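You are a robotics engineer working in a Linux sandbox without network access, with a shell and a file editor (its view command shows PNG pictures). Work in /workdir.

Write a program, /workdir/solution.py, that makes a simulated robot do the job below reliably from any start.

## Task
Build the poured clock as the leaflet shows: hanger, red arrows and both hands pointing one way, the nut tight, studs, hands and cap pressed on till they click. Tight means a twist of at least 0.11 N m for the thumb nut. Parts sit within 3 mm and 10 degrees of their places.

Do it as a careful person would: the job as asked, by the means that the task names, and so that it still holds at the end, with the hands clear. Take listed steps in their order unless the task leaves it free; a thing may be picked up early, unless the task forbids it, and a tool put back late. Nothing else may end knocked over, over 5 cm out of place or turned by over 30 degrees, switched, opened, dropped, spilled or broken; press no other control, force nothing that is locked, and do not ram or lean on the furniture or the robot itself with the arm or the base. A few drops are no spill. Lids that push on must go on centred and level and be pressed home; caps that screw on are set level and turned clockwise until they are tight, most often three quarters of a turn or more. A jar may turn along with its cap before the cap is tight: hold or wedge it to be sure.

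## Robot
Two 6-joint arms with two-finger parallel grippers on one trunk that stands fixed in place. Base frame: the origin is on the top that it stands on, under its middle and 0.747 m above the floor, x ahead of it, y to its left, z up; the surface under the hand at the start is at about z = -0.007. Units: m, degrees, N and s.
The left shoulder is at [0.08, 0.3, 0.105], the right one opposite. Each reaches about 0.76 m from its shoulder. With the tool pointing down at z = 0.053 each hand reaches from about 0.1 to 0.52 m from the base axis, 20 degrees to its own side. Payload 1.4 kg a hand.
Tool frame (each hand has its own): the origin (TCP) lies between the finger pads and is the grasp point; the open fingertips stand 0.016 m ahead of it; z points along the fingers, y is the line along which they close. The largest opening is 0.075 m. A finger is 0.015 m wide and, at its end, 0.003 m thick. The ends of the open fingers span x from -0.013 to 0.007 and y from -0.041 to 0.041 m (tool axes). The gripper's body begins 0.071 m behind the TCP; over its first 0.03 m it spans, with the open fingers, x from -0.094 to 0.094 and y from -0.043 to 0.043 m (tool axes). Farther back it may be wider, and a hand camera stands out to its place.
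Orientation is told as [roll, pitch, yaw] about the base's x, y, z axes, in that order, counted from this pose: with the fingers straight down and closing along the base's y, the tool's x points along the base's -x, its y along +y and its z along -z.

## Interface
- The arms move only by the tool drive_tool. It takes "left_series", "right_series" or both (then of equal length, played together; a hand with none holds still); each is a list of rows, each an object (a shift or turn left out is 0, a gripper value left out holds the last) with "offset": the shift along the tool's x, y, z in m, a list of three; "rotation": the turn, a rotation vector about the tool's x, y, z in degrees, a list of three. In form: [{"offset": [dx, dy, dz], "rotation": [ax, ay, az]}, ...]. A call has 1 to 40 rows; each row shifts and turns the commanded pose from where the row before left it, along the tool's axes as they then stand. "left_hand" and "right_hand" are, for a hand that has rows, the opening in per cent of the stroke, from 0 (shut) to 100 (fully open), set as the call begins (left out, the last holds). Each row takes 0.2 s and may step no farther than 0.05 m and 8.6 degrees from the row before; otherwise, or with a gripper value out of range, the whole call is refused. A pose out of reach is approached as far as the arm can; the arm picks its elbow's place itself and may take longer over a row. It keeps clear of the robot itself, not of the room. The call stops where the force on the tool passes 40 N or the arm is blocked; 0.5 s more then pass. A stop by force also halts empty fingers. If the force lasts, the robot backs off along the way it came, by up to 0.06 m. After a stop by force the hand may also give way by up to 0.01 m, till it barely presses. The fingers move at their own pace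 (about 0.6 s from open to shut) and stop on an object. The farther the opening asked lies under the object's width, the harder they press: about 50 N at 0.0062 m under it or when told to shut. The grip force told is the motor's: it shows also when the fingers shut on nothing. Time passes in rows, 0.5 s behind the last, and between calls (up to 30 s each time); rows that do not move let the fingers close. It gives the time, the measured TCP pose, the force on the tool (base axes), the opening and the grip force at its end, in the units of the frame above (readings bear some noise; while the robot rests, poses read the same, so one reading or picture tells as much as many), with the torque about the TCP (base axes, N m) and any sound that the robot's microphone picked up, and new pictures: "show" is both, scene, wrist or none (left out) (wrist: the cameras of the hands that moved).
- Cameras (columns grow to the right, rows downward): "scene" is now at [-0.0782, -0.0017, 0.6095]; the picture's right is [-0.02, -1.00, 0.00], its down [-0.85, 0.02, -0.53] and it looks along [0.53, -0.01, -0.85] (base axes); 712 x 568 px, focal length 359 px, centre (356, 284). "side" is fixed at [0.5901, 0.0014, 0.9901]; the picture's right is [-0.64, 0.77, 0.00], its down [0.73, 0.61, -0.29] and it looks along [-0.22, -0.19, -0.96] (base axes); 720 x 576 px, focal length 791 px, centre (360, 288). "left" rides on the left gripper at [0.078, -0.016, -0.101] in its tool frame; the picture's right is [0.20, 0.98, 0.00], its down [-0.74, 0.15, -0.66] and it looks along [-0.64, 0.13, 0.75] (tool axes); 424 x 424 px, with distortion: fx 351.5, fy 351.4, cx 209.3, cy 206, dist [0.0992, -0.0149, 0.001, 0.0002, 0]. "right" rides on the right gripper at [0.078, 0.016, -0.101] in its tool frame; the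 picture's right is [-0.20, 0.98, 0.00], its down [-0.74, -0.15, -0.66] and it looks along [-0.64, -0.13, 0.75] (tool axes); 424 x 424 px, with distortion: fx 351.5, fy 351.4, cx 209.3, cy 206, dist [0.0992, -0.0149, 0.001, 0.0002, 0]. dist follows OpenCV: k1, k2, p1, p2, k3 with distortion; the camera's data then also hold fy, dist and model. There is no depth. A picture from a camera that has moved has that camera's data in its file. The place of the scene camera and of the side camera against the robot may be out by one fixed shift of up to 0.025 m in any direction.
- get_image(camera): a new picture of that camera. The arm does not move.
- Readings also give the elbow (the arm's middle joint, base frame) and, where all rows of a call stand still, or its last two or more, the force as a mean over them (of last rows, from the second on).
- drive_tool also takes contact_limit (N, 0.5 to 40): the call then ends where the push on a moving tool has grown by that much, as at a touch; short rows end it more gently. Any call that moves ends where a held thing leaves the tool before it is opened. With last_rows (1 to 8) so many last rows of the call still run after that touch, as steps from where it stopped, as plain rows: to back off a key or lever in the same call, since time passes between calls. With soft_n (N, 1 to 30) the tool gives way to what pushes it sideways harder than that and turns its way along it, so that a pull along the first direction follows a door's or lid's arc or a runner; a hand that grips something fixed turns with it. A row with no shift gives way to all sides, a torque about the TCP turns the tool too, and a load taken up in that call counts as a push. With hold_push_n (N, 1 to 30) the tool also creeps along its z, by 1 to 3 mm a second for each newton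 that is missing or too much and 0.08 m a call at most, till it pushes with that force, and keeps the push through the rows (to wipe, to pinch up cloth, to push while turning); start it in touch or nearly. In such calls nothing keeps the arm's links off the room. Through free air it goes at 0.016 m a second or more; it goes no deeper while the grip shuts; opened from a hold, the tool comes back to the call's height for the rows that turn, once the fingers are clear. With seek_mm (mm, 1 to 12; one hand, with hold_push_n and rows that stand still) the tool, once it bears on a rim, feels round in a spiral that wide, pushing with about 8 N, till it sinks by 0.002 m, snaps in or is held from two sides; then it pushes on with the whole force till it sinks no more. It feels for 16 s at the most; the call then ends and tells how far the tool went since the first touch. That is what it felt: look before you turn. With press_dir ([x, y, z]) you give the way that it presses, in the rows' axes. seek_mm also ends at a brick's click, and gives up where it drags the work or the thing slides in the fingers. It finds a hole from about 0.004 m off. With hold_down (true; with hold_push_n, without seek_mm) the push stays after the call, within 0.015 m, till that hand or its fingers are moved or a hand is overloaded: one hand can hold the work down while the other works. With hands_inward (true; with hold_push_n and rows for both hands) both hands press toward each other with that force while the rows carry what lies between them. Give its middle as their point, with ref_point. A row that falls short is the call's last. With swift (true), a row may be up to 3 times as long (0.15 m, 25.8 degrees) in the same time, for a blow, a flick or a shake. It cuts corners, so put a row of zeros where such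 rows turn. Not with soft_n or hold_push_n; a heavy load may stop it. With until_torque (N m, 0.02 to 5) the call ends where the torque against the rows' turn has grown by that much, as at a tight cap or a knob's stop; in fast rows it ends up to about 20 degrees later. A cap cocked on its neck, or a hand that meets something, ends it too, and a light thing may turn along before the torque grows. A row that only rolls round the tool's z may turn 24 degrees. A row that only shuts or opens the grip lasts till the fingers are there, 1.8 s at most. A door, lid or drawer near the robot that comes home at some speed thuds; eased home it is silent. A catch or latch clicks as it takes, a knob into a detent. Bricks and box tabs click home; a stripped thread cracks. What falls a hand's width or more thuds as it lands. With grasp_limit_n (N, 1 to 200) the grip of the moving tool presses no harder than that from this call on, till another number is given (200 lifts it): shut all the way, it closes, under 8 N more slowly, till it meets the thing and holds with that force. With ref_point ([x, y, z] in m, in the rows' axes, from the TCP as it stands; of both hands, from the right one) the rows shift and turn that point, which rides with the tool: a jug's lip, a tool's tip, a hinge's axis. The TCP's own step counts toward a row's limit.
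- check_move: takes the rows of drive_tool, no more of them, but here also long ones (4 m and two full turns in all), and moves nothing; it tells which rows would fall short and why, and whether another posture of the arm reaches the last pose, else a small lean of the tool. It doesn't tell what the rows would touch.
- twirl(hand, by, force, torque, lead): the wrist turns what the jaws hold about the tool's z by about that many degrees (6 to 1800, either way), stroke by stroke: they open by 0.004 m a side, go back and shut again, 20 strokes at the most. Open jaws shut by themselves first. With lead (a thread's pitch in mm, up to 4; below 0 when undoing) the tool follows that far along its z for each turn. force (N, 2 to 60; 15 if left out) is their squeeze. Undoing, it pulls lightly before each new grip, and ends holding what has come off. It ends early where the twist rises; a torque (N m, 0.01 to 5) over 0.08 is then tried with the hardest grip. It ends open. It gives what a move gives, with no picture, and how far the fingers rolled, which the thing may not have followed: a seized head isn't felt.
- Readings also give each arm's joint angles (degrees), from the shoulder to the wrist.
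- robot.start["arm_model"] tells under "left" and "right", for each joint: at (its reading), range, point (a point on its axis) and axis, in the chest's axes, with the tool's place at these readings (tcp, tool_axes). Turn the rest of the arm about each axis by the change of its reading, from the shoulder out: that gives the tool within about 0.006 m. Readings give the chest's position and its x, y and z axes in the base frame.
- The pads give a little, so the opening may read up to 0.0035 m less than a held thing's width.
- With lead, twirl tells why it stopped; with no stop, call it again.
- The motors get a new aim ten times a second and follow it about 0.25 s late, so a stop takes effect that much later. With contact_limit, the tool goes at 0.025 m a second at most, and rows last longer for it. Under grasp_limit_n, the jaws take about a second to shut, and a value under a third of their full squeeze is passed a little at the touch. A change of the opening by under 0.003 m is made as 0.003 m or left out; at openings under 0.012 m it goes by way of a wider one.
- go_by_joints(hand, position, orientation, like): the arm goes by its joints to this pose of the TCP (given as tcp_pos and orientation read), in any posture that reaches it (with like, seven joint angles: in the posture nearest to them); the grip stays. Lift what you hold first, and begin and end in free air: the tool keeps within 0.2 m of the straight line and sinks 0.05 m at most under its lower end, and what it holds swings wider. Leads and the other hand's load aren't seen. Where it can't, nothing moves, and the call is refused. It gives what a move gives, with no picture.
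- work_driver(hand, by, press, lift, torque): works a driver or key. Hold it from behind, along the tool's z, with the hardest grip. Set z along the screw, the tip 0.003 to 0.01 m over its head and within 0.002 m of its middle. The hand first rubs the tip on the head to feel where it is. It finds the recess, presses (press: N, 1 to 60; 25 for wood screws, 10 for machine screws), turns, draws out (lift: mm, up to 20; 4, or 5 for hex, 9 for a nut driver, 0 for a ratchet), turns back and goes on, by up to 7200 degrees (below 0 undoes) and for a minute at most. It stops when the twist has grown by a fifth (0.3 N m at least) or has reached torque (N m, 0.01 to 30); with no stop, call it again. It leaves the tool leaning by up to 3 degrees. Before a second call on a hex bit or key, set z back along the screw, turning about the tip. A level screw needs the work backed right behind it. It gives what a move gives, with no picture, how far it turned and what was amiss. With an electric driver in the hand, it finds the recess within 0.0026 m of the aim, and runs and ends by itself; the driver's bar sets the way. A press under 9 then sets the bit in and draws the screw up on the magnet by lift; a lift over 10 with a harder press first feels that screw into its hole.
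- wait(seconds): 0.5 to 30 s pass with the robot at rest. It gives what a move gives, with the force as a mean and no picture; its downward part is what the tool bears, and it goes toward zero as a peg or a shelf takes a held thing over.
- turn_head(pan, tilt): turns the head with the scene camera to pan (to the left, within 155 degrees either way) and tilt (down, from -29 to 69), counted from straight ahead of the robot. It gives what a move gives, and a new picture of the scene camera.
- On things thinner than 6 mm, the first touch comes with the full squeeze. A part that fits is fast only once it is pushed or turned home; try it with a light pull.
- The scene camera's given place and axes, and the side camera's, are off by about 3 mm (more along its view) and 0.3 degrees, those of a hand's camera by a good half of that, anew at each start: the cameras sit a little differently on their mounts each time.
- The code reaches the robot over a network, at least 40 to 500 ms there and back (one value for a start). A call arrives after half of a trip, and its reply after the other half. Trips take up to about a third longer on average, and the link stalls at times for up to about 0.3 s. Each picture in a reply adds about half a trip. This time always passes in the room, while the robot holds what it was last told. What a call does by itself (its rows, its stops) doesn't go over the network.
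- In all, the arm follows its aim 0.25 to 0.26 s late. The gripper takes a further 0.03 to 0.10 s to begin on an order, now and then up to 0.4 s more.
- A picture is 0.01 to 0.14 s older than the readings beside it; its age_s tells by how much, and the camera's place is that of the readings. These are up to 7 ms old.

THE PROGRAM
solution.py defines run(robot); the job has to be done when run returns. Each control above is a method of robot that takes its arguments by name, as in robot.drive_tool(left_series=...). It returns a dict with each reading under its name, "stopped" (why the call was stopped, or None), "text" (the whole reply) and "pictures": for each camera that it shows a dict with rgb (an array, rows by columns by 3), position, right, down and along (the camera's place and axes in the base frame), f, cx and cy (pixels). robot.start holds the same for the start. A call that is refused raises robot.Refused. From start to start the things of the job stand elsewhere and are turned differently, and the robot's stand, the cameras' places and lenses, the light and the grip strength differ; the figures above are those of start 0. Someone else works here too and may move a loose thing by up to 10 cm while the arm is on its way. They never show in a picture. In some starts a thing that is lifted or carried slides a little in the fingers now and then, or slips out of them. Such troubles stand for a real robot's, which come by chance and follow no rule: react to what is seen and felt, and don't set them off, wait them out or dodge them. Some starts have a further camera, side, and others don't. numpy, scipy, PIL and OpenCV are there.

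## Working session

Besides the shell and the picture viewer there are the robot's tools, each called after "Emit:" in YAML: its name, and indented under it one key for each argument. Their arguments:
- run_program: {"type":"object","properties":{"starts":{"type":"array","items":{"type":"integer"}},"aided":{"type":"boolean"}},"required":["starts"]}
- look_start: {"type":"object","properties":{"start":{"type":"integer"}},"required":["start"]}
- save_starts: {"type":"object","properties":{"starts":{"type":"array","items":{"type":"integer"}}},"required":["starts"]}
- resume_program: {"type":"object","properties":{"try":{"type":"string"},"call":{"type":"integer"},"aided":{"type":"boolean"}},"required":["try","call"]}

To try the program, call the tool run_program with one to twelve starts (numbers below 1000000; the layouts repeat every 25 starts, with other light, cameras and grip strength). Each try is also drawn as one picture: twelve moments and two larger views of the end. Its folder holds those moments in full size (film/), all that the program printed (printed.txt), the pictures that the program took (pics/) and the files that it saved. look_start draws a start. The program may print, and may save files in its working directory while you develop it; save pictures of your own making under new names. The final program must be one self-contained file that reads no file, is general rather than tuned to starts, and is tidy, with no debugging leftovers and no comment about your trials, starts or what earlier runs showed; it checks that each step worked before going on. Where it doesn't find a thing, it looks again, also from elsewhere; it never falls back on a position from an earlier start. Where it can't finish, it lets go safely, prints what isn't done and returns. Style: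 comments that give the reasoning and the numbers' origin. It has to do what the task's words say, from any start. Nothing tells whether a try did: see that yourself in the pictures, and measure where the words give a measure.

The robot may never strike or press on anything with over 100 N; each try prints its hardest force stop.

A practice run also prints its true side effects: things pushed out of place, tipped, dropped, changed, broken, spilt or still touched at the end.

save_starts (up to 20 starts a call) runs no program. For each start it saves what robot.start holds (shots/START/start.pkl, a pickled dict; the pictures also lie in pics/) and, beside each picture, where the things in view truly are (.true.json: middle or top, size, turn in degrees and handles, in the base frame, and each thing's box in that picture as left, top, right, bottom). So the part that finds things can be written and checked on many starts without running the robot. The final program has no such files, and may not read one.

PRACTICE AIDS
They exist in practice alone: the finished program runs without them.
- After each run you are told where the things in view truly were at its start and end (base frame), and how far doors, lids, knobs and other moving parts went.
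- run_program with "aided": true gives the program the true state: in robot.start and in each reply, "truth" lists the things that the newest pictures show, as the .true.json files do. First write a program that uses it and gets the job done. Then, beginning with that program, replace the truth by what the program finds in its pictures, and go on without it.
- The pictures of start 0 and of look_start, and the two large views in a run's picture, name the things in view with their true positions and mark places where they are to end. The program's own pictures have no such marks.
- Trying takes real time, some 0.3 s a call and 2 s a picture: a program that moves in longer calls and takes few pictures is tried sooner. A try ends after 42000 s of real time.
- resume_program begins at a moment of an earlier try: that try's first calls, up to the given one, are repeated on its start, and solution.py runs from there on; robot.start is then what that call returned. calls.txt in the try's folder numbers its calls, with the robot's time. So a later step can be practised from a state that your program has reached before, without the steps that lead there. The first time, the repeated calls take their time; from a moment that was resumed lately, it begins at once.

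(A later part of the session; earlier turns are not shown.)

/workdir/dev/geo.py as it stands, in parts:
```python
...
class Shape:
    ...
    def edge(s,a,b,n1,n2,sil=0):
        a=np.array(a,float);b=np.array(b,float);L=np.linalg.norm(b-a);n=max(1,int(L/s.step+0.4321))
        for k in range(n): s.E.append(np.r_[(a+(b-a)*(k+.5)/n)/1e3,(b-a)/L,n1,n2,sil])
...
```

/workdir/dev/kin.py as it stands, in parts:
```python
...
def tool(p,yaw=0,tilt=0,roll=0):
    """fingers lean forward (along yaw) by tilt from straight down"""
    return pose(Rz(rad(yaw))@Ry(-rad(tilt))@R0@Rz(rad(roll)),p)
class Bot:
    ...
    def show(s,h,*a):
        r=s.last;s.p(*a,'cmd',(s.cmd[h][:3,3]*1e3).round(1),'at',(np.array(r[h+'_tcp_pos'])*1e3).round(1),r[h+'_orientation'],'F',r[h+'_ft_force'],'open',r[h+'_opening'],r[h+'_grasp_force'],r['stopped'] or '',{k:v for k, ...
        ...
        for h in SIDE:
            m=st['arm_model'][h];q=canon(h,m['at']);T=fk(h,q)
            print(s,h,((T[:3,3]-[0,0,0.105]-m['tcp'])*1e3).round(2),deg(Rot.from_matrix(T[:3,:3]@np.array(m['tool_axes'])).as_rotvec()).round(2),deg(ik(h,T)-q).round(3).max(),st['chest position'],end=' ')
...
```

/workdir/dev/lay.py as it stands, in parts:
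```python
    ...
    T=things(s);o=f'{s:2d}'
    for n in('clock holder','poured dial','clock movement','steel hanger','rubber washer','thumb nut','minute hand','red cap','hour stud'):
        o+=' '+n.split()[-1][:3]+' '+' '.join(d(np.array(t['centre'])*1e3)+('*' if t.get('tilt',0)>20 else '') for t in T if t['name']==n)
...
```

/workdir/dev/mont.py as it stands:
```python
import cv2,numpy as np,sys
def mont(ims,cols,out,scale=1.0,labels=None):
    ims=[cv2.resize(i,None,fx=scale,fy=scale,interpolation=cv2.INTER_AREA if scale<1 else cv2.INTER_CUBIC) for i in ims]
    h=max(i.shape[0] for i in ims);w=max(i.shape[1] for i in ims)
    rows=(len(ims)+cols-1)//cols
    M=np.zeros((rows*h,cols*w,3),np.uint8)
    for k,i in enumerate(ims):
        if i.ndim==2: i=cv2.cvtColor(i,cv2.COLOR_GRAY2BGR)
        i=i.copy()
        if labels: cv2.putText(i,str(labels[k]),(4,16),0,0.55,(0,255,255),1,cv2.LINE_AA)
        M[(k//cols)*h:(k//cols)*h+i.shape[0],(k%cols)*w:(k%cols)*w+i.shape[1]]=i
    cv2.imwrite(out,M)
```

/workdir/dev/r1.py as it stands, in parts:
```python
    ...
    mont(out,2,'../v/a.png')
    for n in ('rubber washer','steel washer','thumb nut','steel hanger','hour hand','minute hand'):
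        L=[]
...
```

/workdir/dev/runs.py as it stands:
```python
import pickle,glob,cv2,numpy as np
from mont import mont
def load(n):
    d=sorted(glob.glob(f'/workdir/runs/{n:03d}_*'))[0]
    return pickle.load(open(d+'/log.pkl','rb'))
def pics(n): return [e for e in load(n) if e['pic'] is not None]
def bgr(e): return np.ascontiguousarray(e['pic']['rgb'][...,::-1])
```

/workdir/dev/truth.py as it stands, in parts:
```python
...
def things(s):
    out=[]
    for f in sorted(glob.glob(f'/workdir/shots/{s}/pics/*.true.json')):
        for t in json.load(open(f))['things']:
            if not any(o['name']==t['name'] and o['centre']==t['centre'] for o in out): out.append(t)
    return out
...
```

View /workdir/v/a.png

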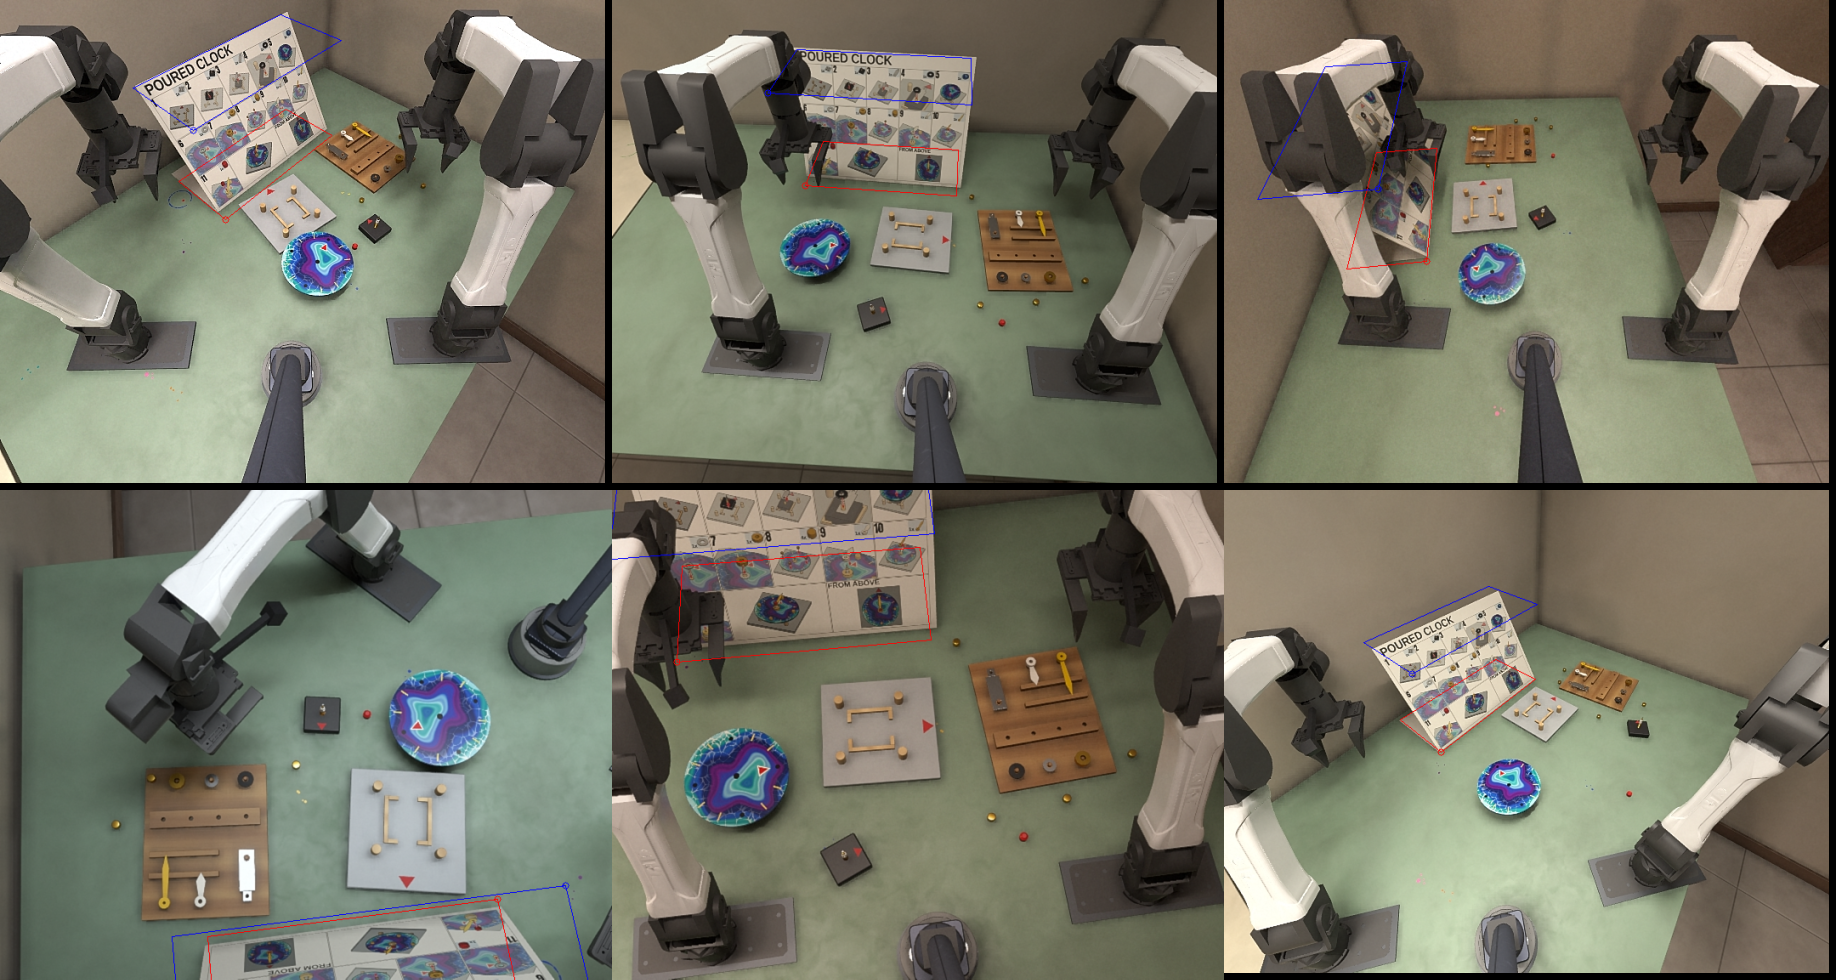

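```bash
mkdir -p /workdir/src; cd /workdir/src
cat > a_base.py <<'E'
"""Builds the poured clock of the leaflet.

The arms are soft and their readings are some degrees out, while the parts fit within
tenths of a millimetre. So one Kalman filter keeps the errors of both arms and of the
cameras together with the poses of all things, and every picture updates it by fitting the
things' edges. Each part is brought over its seat by that filter, finds the last half
millimetre by touch, and is looked at again before the next one is taken.

Lengths are millimetres and angles radians, except at the robot's interface.
"""
import itertools

import cv2
import numpy as np
from numpy.linalg import inv, norm
from scipy.spatial import ConvexHull
from scipy.spatial.transform import Rotation

DEG = np.pi / 180
X, Y, Z = range(3)


class Trouble(Exception):
    """A step did not work out; it may be tried again."""


# ------------------------------------------------------------------ poses

def shift(x=0.0, y=0.0, z=0.0):
    pose = np.eye(4)
    pose[:3, 3] = x, y, z
    return pose


def turn(axis, angle):
    """The pose turned about one axis; an array of angles gives an array of poses."""
    pose = np.tile(np.eye(4), np.shape(angle) + (1, 1))
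    a, b = (axis + 1) % 3, (axis + 2) % 3
    pose[..., a, a] = pose[..., b, b] = np.cos(angle)
    pose[..., b, a] = np.sin(angle)
    pose[..., a, b] = -np.sin(angle)
    return pose


def twist(six):
    """Shift and rotation vector as a pose."""
    six = np.asarray(six, float)
    pose = np.tile(np.eye(4), six.shape[:-1] + (1, 1))
    pose[..., :3, :3] = Rotation.from_rotvec(six[..., 3:]).as_matrix()
    pose[..., :3, 3] = six[..., :3]
    return pose


def untwist(pose):
    return np.r_[pose[:3, 3], Rotation.from_matrix(pose[:3, :3]).as_rotvec()]


def apply(pose, points):
    return points @ np.swapaxes(pose[..., :3, :3], -1, -2) + pose[..., None, :3, 3]


def adjoint(pose):
    """Carries a small twist from the pose's own axes to the axes it is given in."""
    out = np.zeros((6, 6))
    out[:3, :3] = out[3:, 3:] = pose[:3, :3]
    out[:3, 3:] = np.cross(pose[:3, 3], pose[:3, :3].T).T
    return out


def wrap(angle):
    return (angle + np.pi) % (2 * np.pi) - np.pi


def yaw_of(pose):
    return np.arctan2(pose[1, 0] - pose[0, 1], pose[0, 0] + pose[1, 1])


def tilt_of(pose):
    return np.arccos(np.clip(pose[2, 2], -1, 1))


def upright(pose):
    """The pose with its tilt taken out."""
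    return shift(*pose[:3, 3]) @ turn(Z, yaw_of(pose))


# ------------------------------------------------------------------ arm kinematics

# Offset and axis of each joint, and the joints' ranges, as in robot.start["arm_model"].
# The fingers stand 44 mm off the last joint's axis.
LINKS = [((60, 0, 105), Z), ((20, 0, 0), Y), ((0, 0, 264), Y),
         ((-60, 0, 245), Y), ((0, 0, 74), X), ((0, 0, 0), Z)]
TCP = np.array([44, 0, 166.2])
ARM_Y = 300
RANGES = DEG * np.array([[-148, -88, 2, -88, -88, -118], [148, 118, 175, 88, 88, 118]])
STROKE = 75
DOWN = turn(Y, np.pi)                   # the tool's axes with the fingers straight down


def link_poses(side, joints):
    """Poses of the six links and of the tool; side is 1 for the left arm, -1 for the right."""
    pose, poses = shift(y=side * ARM_Y), []
    for k, (offset, axis) in enumerate(LINKS):
        pose = pose @ shift(*offset) @ turn(axis, joints[..., k])
        poses.append(pose)
    return poses + [pose @ shift(*TCP)]


def joints_for(side, tool):
    """Closed-form joint angles with the elbow up; NaN where a pose is out of reach."""
    wrist = tool[..., :3, 3] - tool[..., :3, :3] @ TCP - LINKS[0][0] - [0, side * ARM_Y, 0]
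    swivel = np.arctan2(wrist[..., 1], wrist[..., 0])
    hand = turn(Z, -swivel) @ tool
    pitch = np.arctan2(hand[..., 0, 2], hand[..., 2, 2]) % (2 * np.pi)
    out = norm(wrist[..., :2], axis=-1) - 20 - 74 * np.sin(pitch)
    up = wrist[..., 2] - 74 * np.cos(pitch)
    upper, fore = 264, np.hypot(245, 60)
    cosine = (out ** 2 + up ** 2 - upper ** 2 - fore ** 2) / (2 * upper * fore)
    bend = np.arccos(np.where(abs(cosine) < 1, cosine, np.nan))
    shoulder = np.arctan2(out, up) - np.arctan2(fore * np.sin(bend), upper + fore * cosine)
    elbow = bend + np.arctan2(60, 245)
    return np.stack([swivel, shoulder, elbow, pitch - shoulder - elbow,
                     np.arcsin(np.clip(-hand[..., 1, 2], -1, 1)),
                     np.arctan2(hand[..., 1, 0], hand[..., 1, 1])], -1)


def joint_room(joints):
    """How far the joint nearest to its end stop is from it; negative if out of reach."""
    room = np.minimum(joints - RANGES[0], RANGES[1] - joints).min(-1)
    return np.nan_to_num(room, nan=-1.0)
E
cat > b_shapes.py <<'E'
# ------------------------------------------------------------------ shapes

TABLE, GREY, DARK, PAPER, WOOD, GOLD, RED, BLUE = range(8)      # colour classes


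def box(x0, x1, y0, y1):
    (x0, x1), (y0, y1) = sorted((x0, x1)), sorted((y0, y1))
    return np.array([[x0, y0], [x1, y0], [x1, y1], [x0, y1]], float)


def circle(diameter, x=0.0, y=0.0, corners=32):
    """A polygon whose sides touch the circle."""
    angle = (np.arange(corners) + 0.5) * 2 * np.pi / corners
    return [x, y] + diameter / 2 / np.cos(np.pi / corners) * np.c_[np.cos(angle), np.sin(angle)]


def grid(xs, ys):
    return np.array(list(itertools.product(xs, ys)), float)


def at_height(outline, z):
    return np.c_[outline, np.full(len(outline), z)]


class Shape:
    """What a thing looks like: edge points, convex solids and spots of known colour."""

    def __init__(self, spacing):
        self.spacing = spacing
        self.edges = np.zeros((0, 13))      # point, direction, both faces' normals, is it sharp
        self.spots = np.zeros((0, 5))       # point, colour class, weight (below 0: not this class)
        self.solids = []                    # each as its planes' equations
        self.corners = np.zeros((0, 3))

    def line(self, start, end, left=(0, 0, 1), right=(0, 0, 1), sharp=True):
        way = np.subtract(end, start)
        count = max(1, round(norm(way) / self.spacing))
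        points = start + np.outer((np.arange(count) + 0.5) / count, way)
        rest = np.tile(np.r_[way / norm(way), left, right, sharp], (count, 1))
        self.edges = np.r_[self.edges, np.c_[points, rest]]
        return self

    def mark(self, outline, z):
        """An outline on a level face: a print or the mouth of a hole."""
        points = at_height(outline, z)
        for start, end in zip(points, np.roll(points, -1, 0)):
            self.line(start, end)
        return self

    def solid(self, corners):
        self.solids.append(np.unique(ConvexHull(corners).equations.round(5), axis=0))
        self.corners = np.r_[self.corners, corners]
        return self

    def loft(self, levels):
        """A convex body through (outline, height, sharp) levels. Edges that are not sharp,
        or have no contrast across them, count only where they form the silhouette."""
        rings = np.array([at_height(outline, z) for outline, z, _ in levels])
        ahead = np.roll(rings, -1, 1)
        faces = np.cross(ahead[:-1] - rings[:-1], rings[1:] - rings[:-1])
        faces /= norm(faces, axis=2, keepdims=True)
        lid = np.broadcast_to([0.0, 0.0, 1.0], faces[:1].shape)
        faces = np.r_[-lid, faces, lid]
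        for level, k in np.ndindex(rings.shape[:2]):
            below, above = faces[level], faces[level + 1]
            self.line(rings[level, k], ahead[level, k], below[k], above[k], levels[level][2])
            if level:
                self.line(rings[level - 1, k], rings[level, k], below[k - 1], below[k], False)
        return self.solid(rings[:, ::max(1, rings.shape[1] // 16)].reshape(-1, 3))

    def prism(self, outline, z0, z1, sharp_top=True):
        return self.loft([(outline, z0, False), (outline, z1, sharp_top)])

    def lathe(self, profile):
        return self.loft([(circle(diameter), z, False) for diameter, z in profile])

    def colour(self, kind, points, z, weight=1.0):
        points = at_height(np.reshape(points, (-1, 2)), z)
        rest = np.tile([kind, weight / len(points)], (len(points), 1))
        self.spots = np.r_[self.spots, np.c_[points, rest]]
        return self

    def arrow(self, half_width, base, tip, z, weight):
        outline = np.array([[-half_width, base], [half_width, base], [0, tip]])
        return self.mark(outline, z).colour(RED, 0.3 * outline + 0.7 * outline.mean(0), z, weight)


# All sizes below were measured by fitting these shapes to close pictures of the kit.
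# Each thing's origin is under its axis, and its arrow or tip points along +y.

def holder_shape():
    shape = Shape(4).prism(box(-85, 85, -75, 100), 0, 11.7).arrow(11.8, 80.4, 97.1, 12, 0.5)
    bracket = [(34.7, -34.7), (34.7, 34.7), (14.1, 34.7), (14.1, 28.8),
               (28.8, 28.8), (28.8, -28.8), (14.1, -28.8), (14.1, -34.7)]
    for sx in (-1, 1):
        shape.mark(np.multiply(bracket, [sx, 1]), 18.2)
        bars = [box(sx * 28.8, sx * 34.7, -34.7, 34.7)]
        for sy in (-1, 1):
            shape.prism(circle(13.7, sx * 46.1, sy * 46.1), 12, 33)
            bars.append(box(sx * 14.1, sx * 28.8, sy * 28.8, sy * 34.7))
        for bar in bars:
            shape.solid(np.r_[at_height(bar, 12), at_height(bar, 18.2)])
    plate = np.r_[grid((-73, 73), (-63, -25, 12, 50, 88)), grid((-30, 30), (-63, 88)), [[0, 62]]]
    around = np.r_[grid((-99, 99), (-55, 12, 80)), grid((-65, 0, 65), (-89, 114))]
    return shape.colour(GREY, plate, 12).colour(GREY, around, 12, -0.7)


def board_shape():
    shape = Shape(4).prism(box(-90, 90, -110, 110), 0, 7.6).prism(box(-80, 80, -42, -18), 8, 18)
    for y in (20, 50):
        shape.prism(box(-19.9, 79.7, y - 3.8, y + 3.8), 8, 17.7)
    for x in (-60, -20, 20, 60):
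        shape.mark(circle(6.6, x, -30, 16), 18)
    for name in ("hanger", "rubber washer", "steel washer", "thumb nut"):
        peg = circle(6, *ON_BOARD[name][:2], 8)
        shape.solid(np.r_[at_height(peg, 8), at_height(peg, 24.5)])
    wood = np.r_[grid((-80, 80), (-100, -60, 0, 60, 100)), grid((-30, 25), (-55, 0, 100))]
    around = np.r_[grid((-104, 104), (-90, 0, 90)), grid((-70, 0, 70), (-124, 124))]
    return shape.colour(WOOD, wood, 8).colour(WOOD, around, 8, -0.7)


def dial_shape():
    shape = Shape(3).prism(circle(150, corners=96), 0, 5, False).mark(circle(8.6), 5)
    for hour in range(12):
        outline = box(-1.2, 1.2, 56.9, 69.2) if hour % 3 else circle(6.5, 0, 60, 24)
        shape.mark(outline @ turn(Z, hour * 30 * DEG)[:2, :2], 5)
    shape.colour(BLUE, np.r_[circle(125, corners=12), circle(40, corners=5)], 5)
    return shape.colour(BLUE, circle(178, corners=12), 5, -0.7).arrow(6.1, 33.1, 46, 5, 0.5)


def movement_shape():
    def rounded(inset):                 # 56 mm square, its edges rounded by 2.5 mm
        arcs = circle(2 * (2.5 - inset), corners=16)
        return arcs + 25.5 * np.sign(arcs)

    profile = [(0.7, 0.7), (0, 2.5), (0, 14.5), (0.2, 15.5), (0.7, 16.3), (1.5, 16.8), (2.3, 17)]
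    shape = Shape(2).loft([(rounded(inset), z, False) for inset, z in profile])
    for (_, z0), (diameter, z1) in zip([(0, 17)] + SHAFT, SHAFT):
        shape.prism(circle(diameter, corners=24), z0, z1)
    shape.colour(DARK, np.r_[grid((-20, 20), (-20, 0, 20)), [[0, -20]]], 17)
    return shape.colour(DARK, circle(104, corners=10), 10, -1).arrow(7.4, 15.8, 26.3, 17, 0.8)


def washer_shape(diameter, height, kind):
    shape = Shape(1).prism(circle(diameter, corners=48), 0, height, False)
    shape.mark(circle(8.6), height).colour(kind, circle(diameter / 2 + 4.3, corners=8), height)
    return shape.colour(kind, circle(diameter + 12, corners=8), height / 2, -0.7)


def nut_shape():
    shape = Shape(1).prism(circle(22.5, corners=48), 0, 8).mark(circle(8.5), 8)
    return shape.colour(GOLD, circle(16, corners=8), 8).colour(GOLD, circle(40, corners=8), 4, -0.7)


def hanger_shape():
    shape = Shape(1.5).prism(box(-11, 11, -12, 46), 0, 1.2, False)
    shape.prism(box(-5.9, 5.9, 46, 60), 0, 1.2, False)
    shape.mark(circle(8.6), 1.2).mark(circle(5.3, 0, 53, 16), 1.2)
    shape.colour(GREY, grid((-7, 7), (-7, 10, 25, 40)), 1.2)
    return shape.colour(GREY, grid((-17, 17), (-7, 10, 25, 40)), 0, -0.7)


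def hand_shape(hole, half_width, widest, length, kind):
    blade = [(3, 6), (half_width, widest), (0, length), (-half_width, widest), (-3, 6)]
    shape = Shape(1.5).prism(circle(15), 0, 6.5).mark(circle(hole, corners=24), 6.5)
    shape.prism(np.array(blade), 0, 1.3, False)
    along = np.linspace(12, widest, 4)
    shape.colour(kind, grid([0], along), 1.3, 0.6).colour(kind, circle(10, corners=6), 6.5, 0.4)
    return shape.colour(kind, grid((-13, 13), along), 0, -0.7)


def knob_shape(profile, kind):
    """A stud or the cap: 12 mm wide and round."""
    top = profile[-1][1]
    shape = Shape(1).lathe(profile).colour(kind, circle(5, corners=6), top)
    return shape.colour(kind, circle(30, corners=8), top - 5, -0.7)


def leaflet_shape():
    """An A3 sheet that leans back on its foot; the origin is under its front edge."""
    foot, top = box(-210, 210, 0, 136), box(-210, 210, 134, 136)
    shape = Shape(6).loft([(foot, 0, False), (top, 265, False)])
    shape.solid(np.r_[at_height(box(-210, 210, 0, 195), 0), at_height(foot, 3)])
    for part in (0.07, 0.36, 0.65, 0.94):
        y, z = [134 * part - 1], 265 * part
        shape.colour(PAPER, grid(np.linspace(-195, 195, 7), y), z, 0.25)
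        shape.colour(PAPER, grid((-232, 232), y), z, -0.08)
    shape.colour(PAPER, grid((-150, 0, 150), [145]), 287, -0.2)
    return shape.colour(TABLE, grid(np.linspace(-195, 195, 7), [-14]), 0, 0.4)


def finger_outline(opening):
    """Lines of both fingers that their camera sees against the background, in tool axes."""
    lines = ([(6, 0, 13.8), (-3.2, 0, 13.8)],
             [(-4.23, 0, 13.8), (-20.4, 0.29, -4), (-36.4, 1.4, -22), (-51.55, 2.5, -38)],
             [(7, 2.92, 13), (7.1, 7.52, -13.2), (7.2, 20.7, -45)],
             [(7, 0.4, 13.8), (7, 2.2, 13.8)])
    shape = Shape(1.5)
    for side, line in itertools.product((-1, 1), lines):
        points = np.add(line, [0, opening / 2, 0]) * [1, side, 1]
        for start, end in zip(points, points[1:]):
            shape.line(start, end, (1, 0, 0), (1, 0, 0))
    return shape


# The movement's shaft from the thread up to the pin: diameter and height of each step.
SHAFT = [(8, 33.1), (7.2, 38.6), (5.8, 45.6), (4, 52.3), (2.2, 57)]
# Where the parts lie on the parts board, 18 mm over its underside: x, y and turn.
ON_BOARD = {"hanger": (-60, 30, 0), "rubber washer": (-60, -85, 0),
            "steel washer": (-10, -85, 0), "thumb nut": (40, -85, 0),
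            "hour hand": (5, 88, np.pi), "minute hand": (55, 88, np.pi)}
SHAPES = {
    "holder": holder_shape(), "board": board_shape(), "dial": dial_shape(),
    "movement": movement_shape(), "leaflet": leaflet_shape(), "hanger": hanger_shape(),
    "puck": Shape(3).prism(circle(76, corners=64), 0, 35).colour(WOOD, circle(50, corners=8), 35),
    "rubber washer": washer_shape(24, 3, DARK), "steel washer": washer_shape(20, 1.6, GREY),
    "thumb nut": nut_shape(),
    "hour hand": hand_shape(6, 6.4, 27.7, 40, GREY),
    "minute hand": hand_shape(4.2, 4.4, 47.6, 68, GOLD),
    "stud": knob_shape([(12, 4.6), (12, 12.2), (11.1, 13.3), (9, 13.7)], GOLD)
    .lathe([(6, 0), (6, 4.6)]),
    "cap": knob_shape([(12, 0), (12, 9), (1, 12)], RED),
}
E
cat > c_belief.py <<'E'
# ------------------------------------------------------------------ what is known, and how well

def doubt(xy=0.0, z=0.0, tilt=0.0, yaw=0.0):
    """Standard deviations of a pose; the angles are given in degrees."""
    return np.array([xy, xy, z, tilt * DEG, tilt * DEG, yaw * DEG])


class Belief:
    """One Kalman filter over all unknowns, so that what a picture tells of one thing also
    corrects the arm that took it and everything that arm has seen before."""

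    def __init__(self):
        self.mean = np.zeros(0)
        self.cov = np.zeros((0, 0))

    def add(self, sigmas):
        index = len(self.mean) + np.arange(len(sigmas))
        self.mean = np.pad(self.mean, (0, len(index)))
        self.cov = np.pad(self.cov, (0, len(index)))
        self.fade(index, 0, sigmas)
        return index

    def fade(self, index, kept, sigmas):
        """These unknowns keep that share of their value and get fresh noise."""
        scale = np.ones(len(self.mean))
        scale[index] = kept
        self.mean = self.mean * scale
        self.cov = self.cov * np.outer(scale, scale)
        self.cov[index, index] += np.square(sigmas)

    def gain(self, rows):
        """Kalman gain for measurement rows that are scaled to unit noise."""
        spread = self.cov @ rows.T
        return spread @ inv(rows @ spread + np.eye(len(rows)))

    def update(self, rows, misses):
        gain = self.gain(rows)
        self.mean = self.mean + gain @ misses
        cov = self.cov - gain @ (rows @ self.cov)
        self.cov = (cov + cov.T) / 2


class Frame:
    """A pose that is known, with some doubt, relative to a parent frame."""

    def __init__(self, belief, parent, local, sigmas):
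        self.belief, self.parent, self.local = belief, parent, local
        self.index = belief.add(sigmas)

    def state(self):
        """The pose in base axes and its twist for a change of each unknown."""
        if self.parent:
            base, slopes = self.parent.state()
        else:
            base, slopes = np.eye(4), np.zeros((6, len(self.belief.mean)))
        error = self.belief.mean[self.index]
        slopes[:, self.index] = adjoint(base @ self.local @ shift(*error[:3]))
        return base @ self.local @ twist(error), slopes

    @property
    def pose(self):
        return self.state()[0]

    def seen_from(self, other):
        """The pose in the other's axes, with the slopes in its own."""
        (pose, slopes), (base, base_slopes) = self.state(), other.state()
        return inv(base) @ pose, adjoint(inv(pose)) @ (slopes - base_slopes)

    def within(self, other):
        return inv(other.pose) @ self.pose

    def put(self, parent, local, sigmas):
        """Forgets where it was."""
        self.parent, self.local = parent, local
        self.belief.fade(self.index, 0, sigmas)

    def loosen(self, sigmas):
        self.belief.fade(self.index, 1, sigmas)

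    def hand_over(self, parent):
        """From now on it moves with another parent; what is known of it is kept."""
        self.local, slopes = self.seen_from(parent)
        self.parent = parent
        change = np.eye(len(self.belief.mean))
        change[self.index] = slopes
        self.belief.cov = change @ self.belief.cov @ change.T
        self.belief.mean = self.belief.mean.copy()
        self.belief.mean[self.index] = 0


class Thing(Frame):
    def __init__(self, belief, name):
        super().__init__(belief, None, np.eye(4), doubt())
        self.name, self.shape = name, SHAPES[name]

    def rests_on(self, other):
        parent = self.parent
        return parent is other or isinstance(parent, Thing) and parent.rests_on(other)
E
cat > d_vision.py <<'E'
# ------------------------------------------------------------------ pictures

def ramp(value, zero, one):
    return np.clip((value - zero) / (one - zero), 0, 1)


def chroma(rgb):
    """Log ratios red/green and blue/green, which shade hardly changes, and log brightness."""
    level = cv2.GaussianBlur(rgb.astype(np.float32), (0, 0), 0.7) + 6
    red, green, blue = np.moveaxis(np.log(level), -1, 0)
    return np.dstack([red - green, blue - green, np.log(level.mean(2))])


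def table_colour(rgb):
    """The green top is the reference that takes out a camera's colour cast."""
    pixels = chroma(rgb)[::3, ::3].reshape(-1, 3)
    red, blue, light = pixels.T
    green = (abs(red + 0.08) < 0.15) & (abs(red + blue + 0.27) < 0.1) & (light > 4.2)
    return np.median(pixels[green], 0) if green.mean() > 0.03 else None


class Picture:
    def __init__(self, data, camera, reference):
        self.rgb, self.camera = data["rgb"], camera
        self.size = np.array(self.rgb.shape[1::-1])
        self.focal = np.array([data["f"], data.get("fy", data["f"])])
        self.centre = np.array([data["cx"], data["cy"]])
        self.lens = np.array(data.get("dist", np.zeros(5)), float)
        self.clear = np.ones(self.rgb.shape[:2], np.uint8)      # 0 where the robot is in the way
        # The square root evens out the grain; colour counts half as much again as brightness.
        root = np.sqrt(self.rgb.astype(np.float32) + 4)
        self.tone = 1.5 * root - 0.5 * root.mean(2, keepdims=True)
        self.layers = {0: np.dstack([*self.classes(reference), *self.edge_field()])}

    def classes(self, reference):
        """Membership of each colour class; the limits lie midway between the kit's colours."""
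        red, blue, light = np.moveaxis(chroma(self.rgb) - np.float32(reference), -1, 0)
        neutral = np.hypot(red - 0.12, blue - 0.15)
        return [ramp(np.hypot(red, blue), 0.12, 0.06),
                ramp(neutral, 0.11, 0.05) * ramp(light, -0.55, -0.25),
                ramp(neutral, 0.2, 0.12) * ramp(light, -0.25, -0.55),
                ramp(np.hypot(red - 0.13, blue - 0.07), 0.12, 0.06) * ramp(light, -0.45, -0.1),
                ramp(red - blue, 0.35, 0.5) * ramp(red, 0.8, 0.6) * ramp(blue, -0.65, -0.45),
                ramp(-blue - 0.5 * red, 0.15, 0.3) * ramp(red, 0.75, 0.6),
                ramp(red, 0.5, 0.8) * ramp(blue, -0.35, -0.15) * ramp(red - blue, 0.2, 0.45),
                ramp(np.maximum(blue - 0.05, -red), 0.18, 0.35)]

    def edge_field(self):
        """Thin edges as vectors of twice their angle: blurred, lines stay and texture cancels."""
        smooth = cv2.GaussianBlur(self.tone, (0, 0), 0.9)
        dx, dy = cv2.Sobel(smooth, -1, 1, 0) / 8, cv2.Sobel(smooth, -1, 0, 1) / 8
        cosine, sine = (dx * dx - dy * dy).sum(2), 2 * (dx * dy).sum(2)
        power = np.hypot(cosine, sine) + 1e-9
        strength = np.sqrt(power)
        weight = ramp(strength, 0.06, 0.25) * ramp(
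            strength / cv2.dilate(strength, np.ones((3, 3))), 0.6, 1.0) / power
        return cosine * weight, sine * weight

    def project(self, points):
        """Pixels of points in camera axes; those behind it land far outside."""
        flat = points[..., :2] / np.maximum(points[..., 2:], 1e-3)
        r2 = np.minimum((flat ** 2).sum(-1, keepdims=True), 2)
        k1, k2, p1, p2, _ = self.lens
        skew = np.clip(2 * flat @ [[p2], [p1]], -0.1, 0.1)
        return (flat * (1 + k1 * r2 + k2 * r2 ** 2 + skew) + r2 * [p2, p1]) * self.focal + self.centre

    def on_level(self, pixels, z):
        """Where the pixels' rays meet a level plane, in base axes."""
        flat = cv2.undistortPoints(((pixels - self.centre) / self.focal)[:, None], np.eye(3),
                                   self.lens)[:, 0]
        pose = self.camera.pose
        rays = np.c_[flat, np.ones(len(flat))] @ pose[:3, :3].T
        return pose[:3, 3] + rays * ((z - pose[2, 3]) / np.minimum(rays[:, 2:], -1e-3))

    def shows(self, pixels, masked=True):
        inside = ((pixels > 3) & (pixels < self.size - 4)).all(-1)
        if not masked:
            return inside
        cell = np.where(inside[..., None], pixels + 0.5, 0).astype(int)
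        return inside & (self.clear[cell[..., 1], cell[..., 0]] > 0)

    def sample(self, pixels, layer, blur):
        """Values of the colour classes (0 to 7) or of the edge field (8, 9), blurred."""
        if blur not in self.layers:
            full = self.layers[0] * self.clear[..., None]
            small = full if blur < 3 else cv2.blur(full, (3, 3))[::2, ::2]
            self.layers[blur] = cv2.GaussianBlur(small, (0, 0), blur if blur < 3 else blur / 2)
        inside = self.shows(pixels, False)
        cell = np.where(inside[..., None], pixels / (1 if blur < 3 else 2) + 0.5, 0).astype(int)
        return self.layers[blur][cell[..., 1], cell[..., 0], layer] * inside

    def along_edge(self, pixels, normals, blur):
        """How much edge there is at the pixels that runs across the normals."""
        nx, ny = normals.T
        return (self.sample(pixels, 8, blur) * (nx * nx - ny * ny)
                + self.sample(pixels, 9, blur) * 2 * nx * ny)

    def colour_match(self, poses, spots, blur):
        pixels = self.project(apply(poses, spots[:, :3]))
        return self.sample(pixels, spots[:, 3].astype(int), blur) @ spots[:, 4]

    def nearest_edges(self, pixels, normals, reach):
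        """For each pixel the offset along its normal to a near, strong edge, and its strength."""
        steps = np.arange(-reach - 1.5, reach + 1.6, 0.5)
        line = pixels[:, None] + steps[:, None] * normals[:, None]
        tone = sum(cv2.remap(self.tone, np.float32(line + k * normals[:, None, ::-1] * [-1, 1]),
                             None, cv2.INTER_CUBIC, borderMode=cv2.BORDER_REPLICATE)
                   for k in (-1, 0, 1))
        slope = norm(tone[:, 3:-1] - tone[:, 1:-3] + (tone[:, 4:] - tone[:, :-4]) / 2, axis=2) / 6
        before, here, after, steps = slope[:, :-2], slope[:, 1:-1], slope[:, 2:], steps[3:-3]
        peak = (here >= before) & (here > after) & (here > 0.2)
        merit = peak * np.minimum(here, 1.5) * np.exp(-0.5 * (steps / (0.6 * reach)) ** 2)
        best = np.arange(len(pixels)), merit.argmax(1)
        curve = np.minimum(before[best] - 2 * here[best] + after[best], -1e-6)
        offset = steps[best[1]] + peak[best] * 0.25 * (before[best] - after[best]) / curve
        return offset, np.minimum(here[best], 1) * peak[best]


def hidden(points, eye, things):
    """Which points (base axes) the things' solids hide from the eye."""
    out = np.zeros(len(points), bool)
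    rays = points - eye
    rays /= norm(rays, axis=1, keepdims=True)
    for thing, pose in things.items():
        size = norm(thing.shape.corners, axis=1).max()
        near = np.flatnonzero(norm(np.cross(rays, pose[:3, 3] - eye), axis=1) < size)
        ends = apply(inv(pose), np.r_[points[near], [eye]])
        for planes in thing.shape.solids if len(near) else []:
            height = ends @ planes[:, :3].T + planes[:, 3] + 0.15
            start, end = height[:-1], height[-1]
            cut = start / (start - end + 1e-9)
            enter = np.where(start > 0, np.where(end > 0, 9, cut), 0).max(1)
            leave = np.where(end > 0, np.where(start > 0, -9, cut), 1).min(1)
            out[near] |= enter < leave
    return out


class Outline:
    """The edge points and colour spots of a thing that a picture should show."""

    def __init__(self, picture, thing, blockers, masked=True):
        self.picture, self.thing = picture, thing
        pose, eye = thing.pose, picture.camera.pose[:3, 3]
        edges = thing.shape.edges
        sight = apply(inv(pose), eye[None]) - edges[:, :3]
        left, right = (sight * edges[:, 6:9]).sum(1) > 0, (sight * edges[:, 9:12]).sum(1) > 0
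        edges = edges[(left ^ right) | (left & (edges[:, 12] > 0))]
        pixels = picture.project(apply(thing.within(picture.camera), edges[:, :3]))
        # Points closer than 2.5 pixels would tell the same.
        keep = np.unique(np.floor(pixels / 2.5) @ [1, 1e4], return_index=True)[1]
        total = len(keep)
        keep = keep[picture.shows(pixels[keep], masked)]
        self.edges = edges[keep][~hidden(apply(pose, edges[keep, :3]), eye, blockers)]
        self.share = len(self.edges) / max(total, 1)
        spots = thing.shape.spots[:None if len(self.edges) else 0]
        self.spots = spots[~hidden(apply(pose, spots[:, :3]), eye, blockers)]

    def trace(self, pose):
        """Pixels and normals of the edge points, and the pixels' slopes for the thing's twist."""
        points, project = self.edges[:, :3], self.picture.project
        pixels = project(apply(pose, points))
        along = project(apply(pose, points + 0.01 * self.edges[:, 3:6])) - pixels
        normals = along[:, ::-1] * [1, -1] / (norm(along, axis=1, keepdims=True) + 1e-12)
        slopes = (project(apply(pose @ twist(1e-5 * np.eye(6)), points)) - pixels) / 1e-5
        return pixels, normals, np.moveaxis(slopes, 0, -1)


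def rough_fit(outline, riders, random):
    """Where the doubt spans several pixels, tries poses drawn from it against ever less
    blurred edges and colours. What rides on the thing helps. Gives the change of the mean."""
    picture, thing = outline.picture, outline.thing
    pose, slopes = thing.seen_from(picture.camera)
    cov = slopes @ thing.belief.cov @ slopes.T + np.diag(doubt(0.01, 0.01, 0.01, 0.01) ** 2)
    root = np.linalg.cholesky(cov)
    flow = outline.trace(pose)[2].reshape(-1, 6) @ root / np.sqrt(len(outline.edges))
    _, sizes, modes = np.linalg.svd(flow, full_matrices=False)
    if sizes[0] < 1.2:
        return 0
    modes = modes @ root.T
    points, normals, spots = [], [], []
    for part in [outline] + riders:
        local = part.thing.within(thing)
        points.append(apply(local, part.edges[:, :3]))
        normals.append(part.trace(pose @ local)[1])
        spots.append(np.c_[apply(local, part.spots[:, :3]), part.spots[:, 3:]])
    points, normals, spots = (np.concatenate(a) for a in (points, normals, spots))
    some = random.permutation(len(points))[:160]
    count = int(np.clip(40 * np.prod(np.hypot(1, sizes / 6)), 300, 2500))
    draws = random.normal(0, 1.3, (count, 6))
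    draws[0] = 0
    for blur in (7, 4, 4, 2, 2, 1)[0 if sizes[0] > 12 else 2 if sizes[0] > 4 else 3:]:
        poses = pose @ twist(draws @ modes)
        pixels = picture.project(apply(poses, points[some]))
        merit = (picture.along_edge(pixels, normals[some], blur).mean(1) * (1 + 1.2 * blur)
                 + 0.5 * picture.colour_match(poses, spots, blur) / (1 + 0.5 * len(riders))
                 - 0.004 * (draws ** 2).sum(1))
        best = draws[np.argsort(-merit)[:count // 30]]
        nudge = random.normal(0, 1, (count // 2, 6)) / np.hypot(1.5, sizes / (0.5 * blur))
        draws = np.r_[best, np.resize(best, nudge.shape) + nudge]
    return thing.belief.cov @ slopes.T @ inv(cov) @ (best[0] @ modes)


def fine_fit(outline, prior):
    """Pulls the outline onto the picture's edges, as an iterated Kalman update from the mean
    prior. Gives the share of the points that then lie on an edge."""
    picture, thing, belief = outline.picture, outline.thing, outline.thing.belief
    for reach in (4, 3, 2, 1.5):
        pose, slopes = thing.seen_from(picture.camera)
        pixels, normals, flow = outline.trace(pose)
        offsets, strength = picture.nearest_edges(pixels, normals, reach)
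        found = pixels + offsets[:, None] * normals
        strength = strength * (picture.along_edge(found, normals, 0) >= 0)
        rows = np.einsum("nk,nkj->nj", normals, flow)
        misses = offsets + rows @ slopes @ (belief.mean - prior)
        # Blur makes a thing look 0.3 pixels bigger or smaller; that is not taken for distance.
        swell = ((pixels - pixels.mean(0)) * normals).sum(1)
        swell *= 0.3 / (swell.std() + abs(swell.mean()) + 1e-6)
        left = offsets
        for _ in range(3):
            # Edges are found within 0.4 pixels, but only some 60 of them err independently.
            weights = strength / (1 + (left / (0.25 * reach)) ** 2) / (1 + len(rows) / 60) / 0.16
            system = np.c_[swell, rows, misses] * np.sqrt(weights)[:, None]
            small = np.linalg.qr(np.r_[system, np.eye(1, 8), np.zeros((7, 8))], mode="r")[1:7, 1:]
            change = belief.gain(small[:, :6] @ slopes) @ small[:, 6]
            left = misses - rows @ slopes @ change
        belief.mean = prior + change
    belief.mean = prior
    belief.update(small[:, :6] @ slopes, small[:, 6])
    return np.mean((abs(left) < 0.8) & (strength > 0))
E
cd ../dev; cat > r2.py <<'E'
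from runs import *
P=pics(5);print(len(P))
mont([bgr(e) for e in P[12:]],7,'../v/a.png',.62,list(range(12,len(P))))
E
python r2.py
```

```text
28
```

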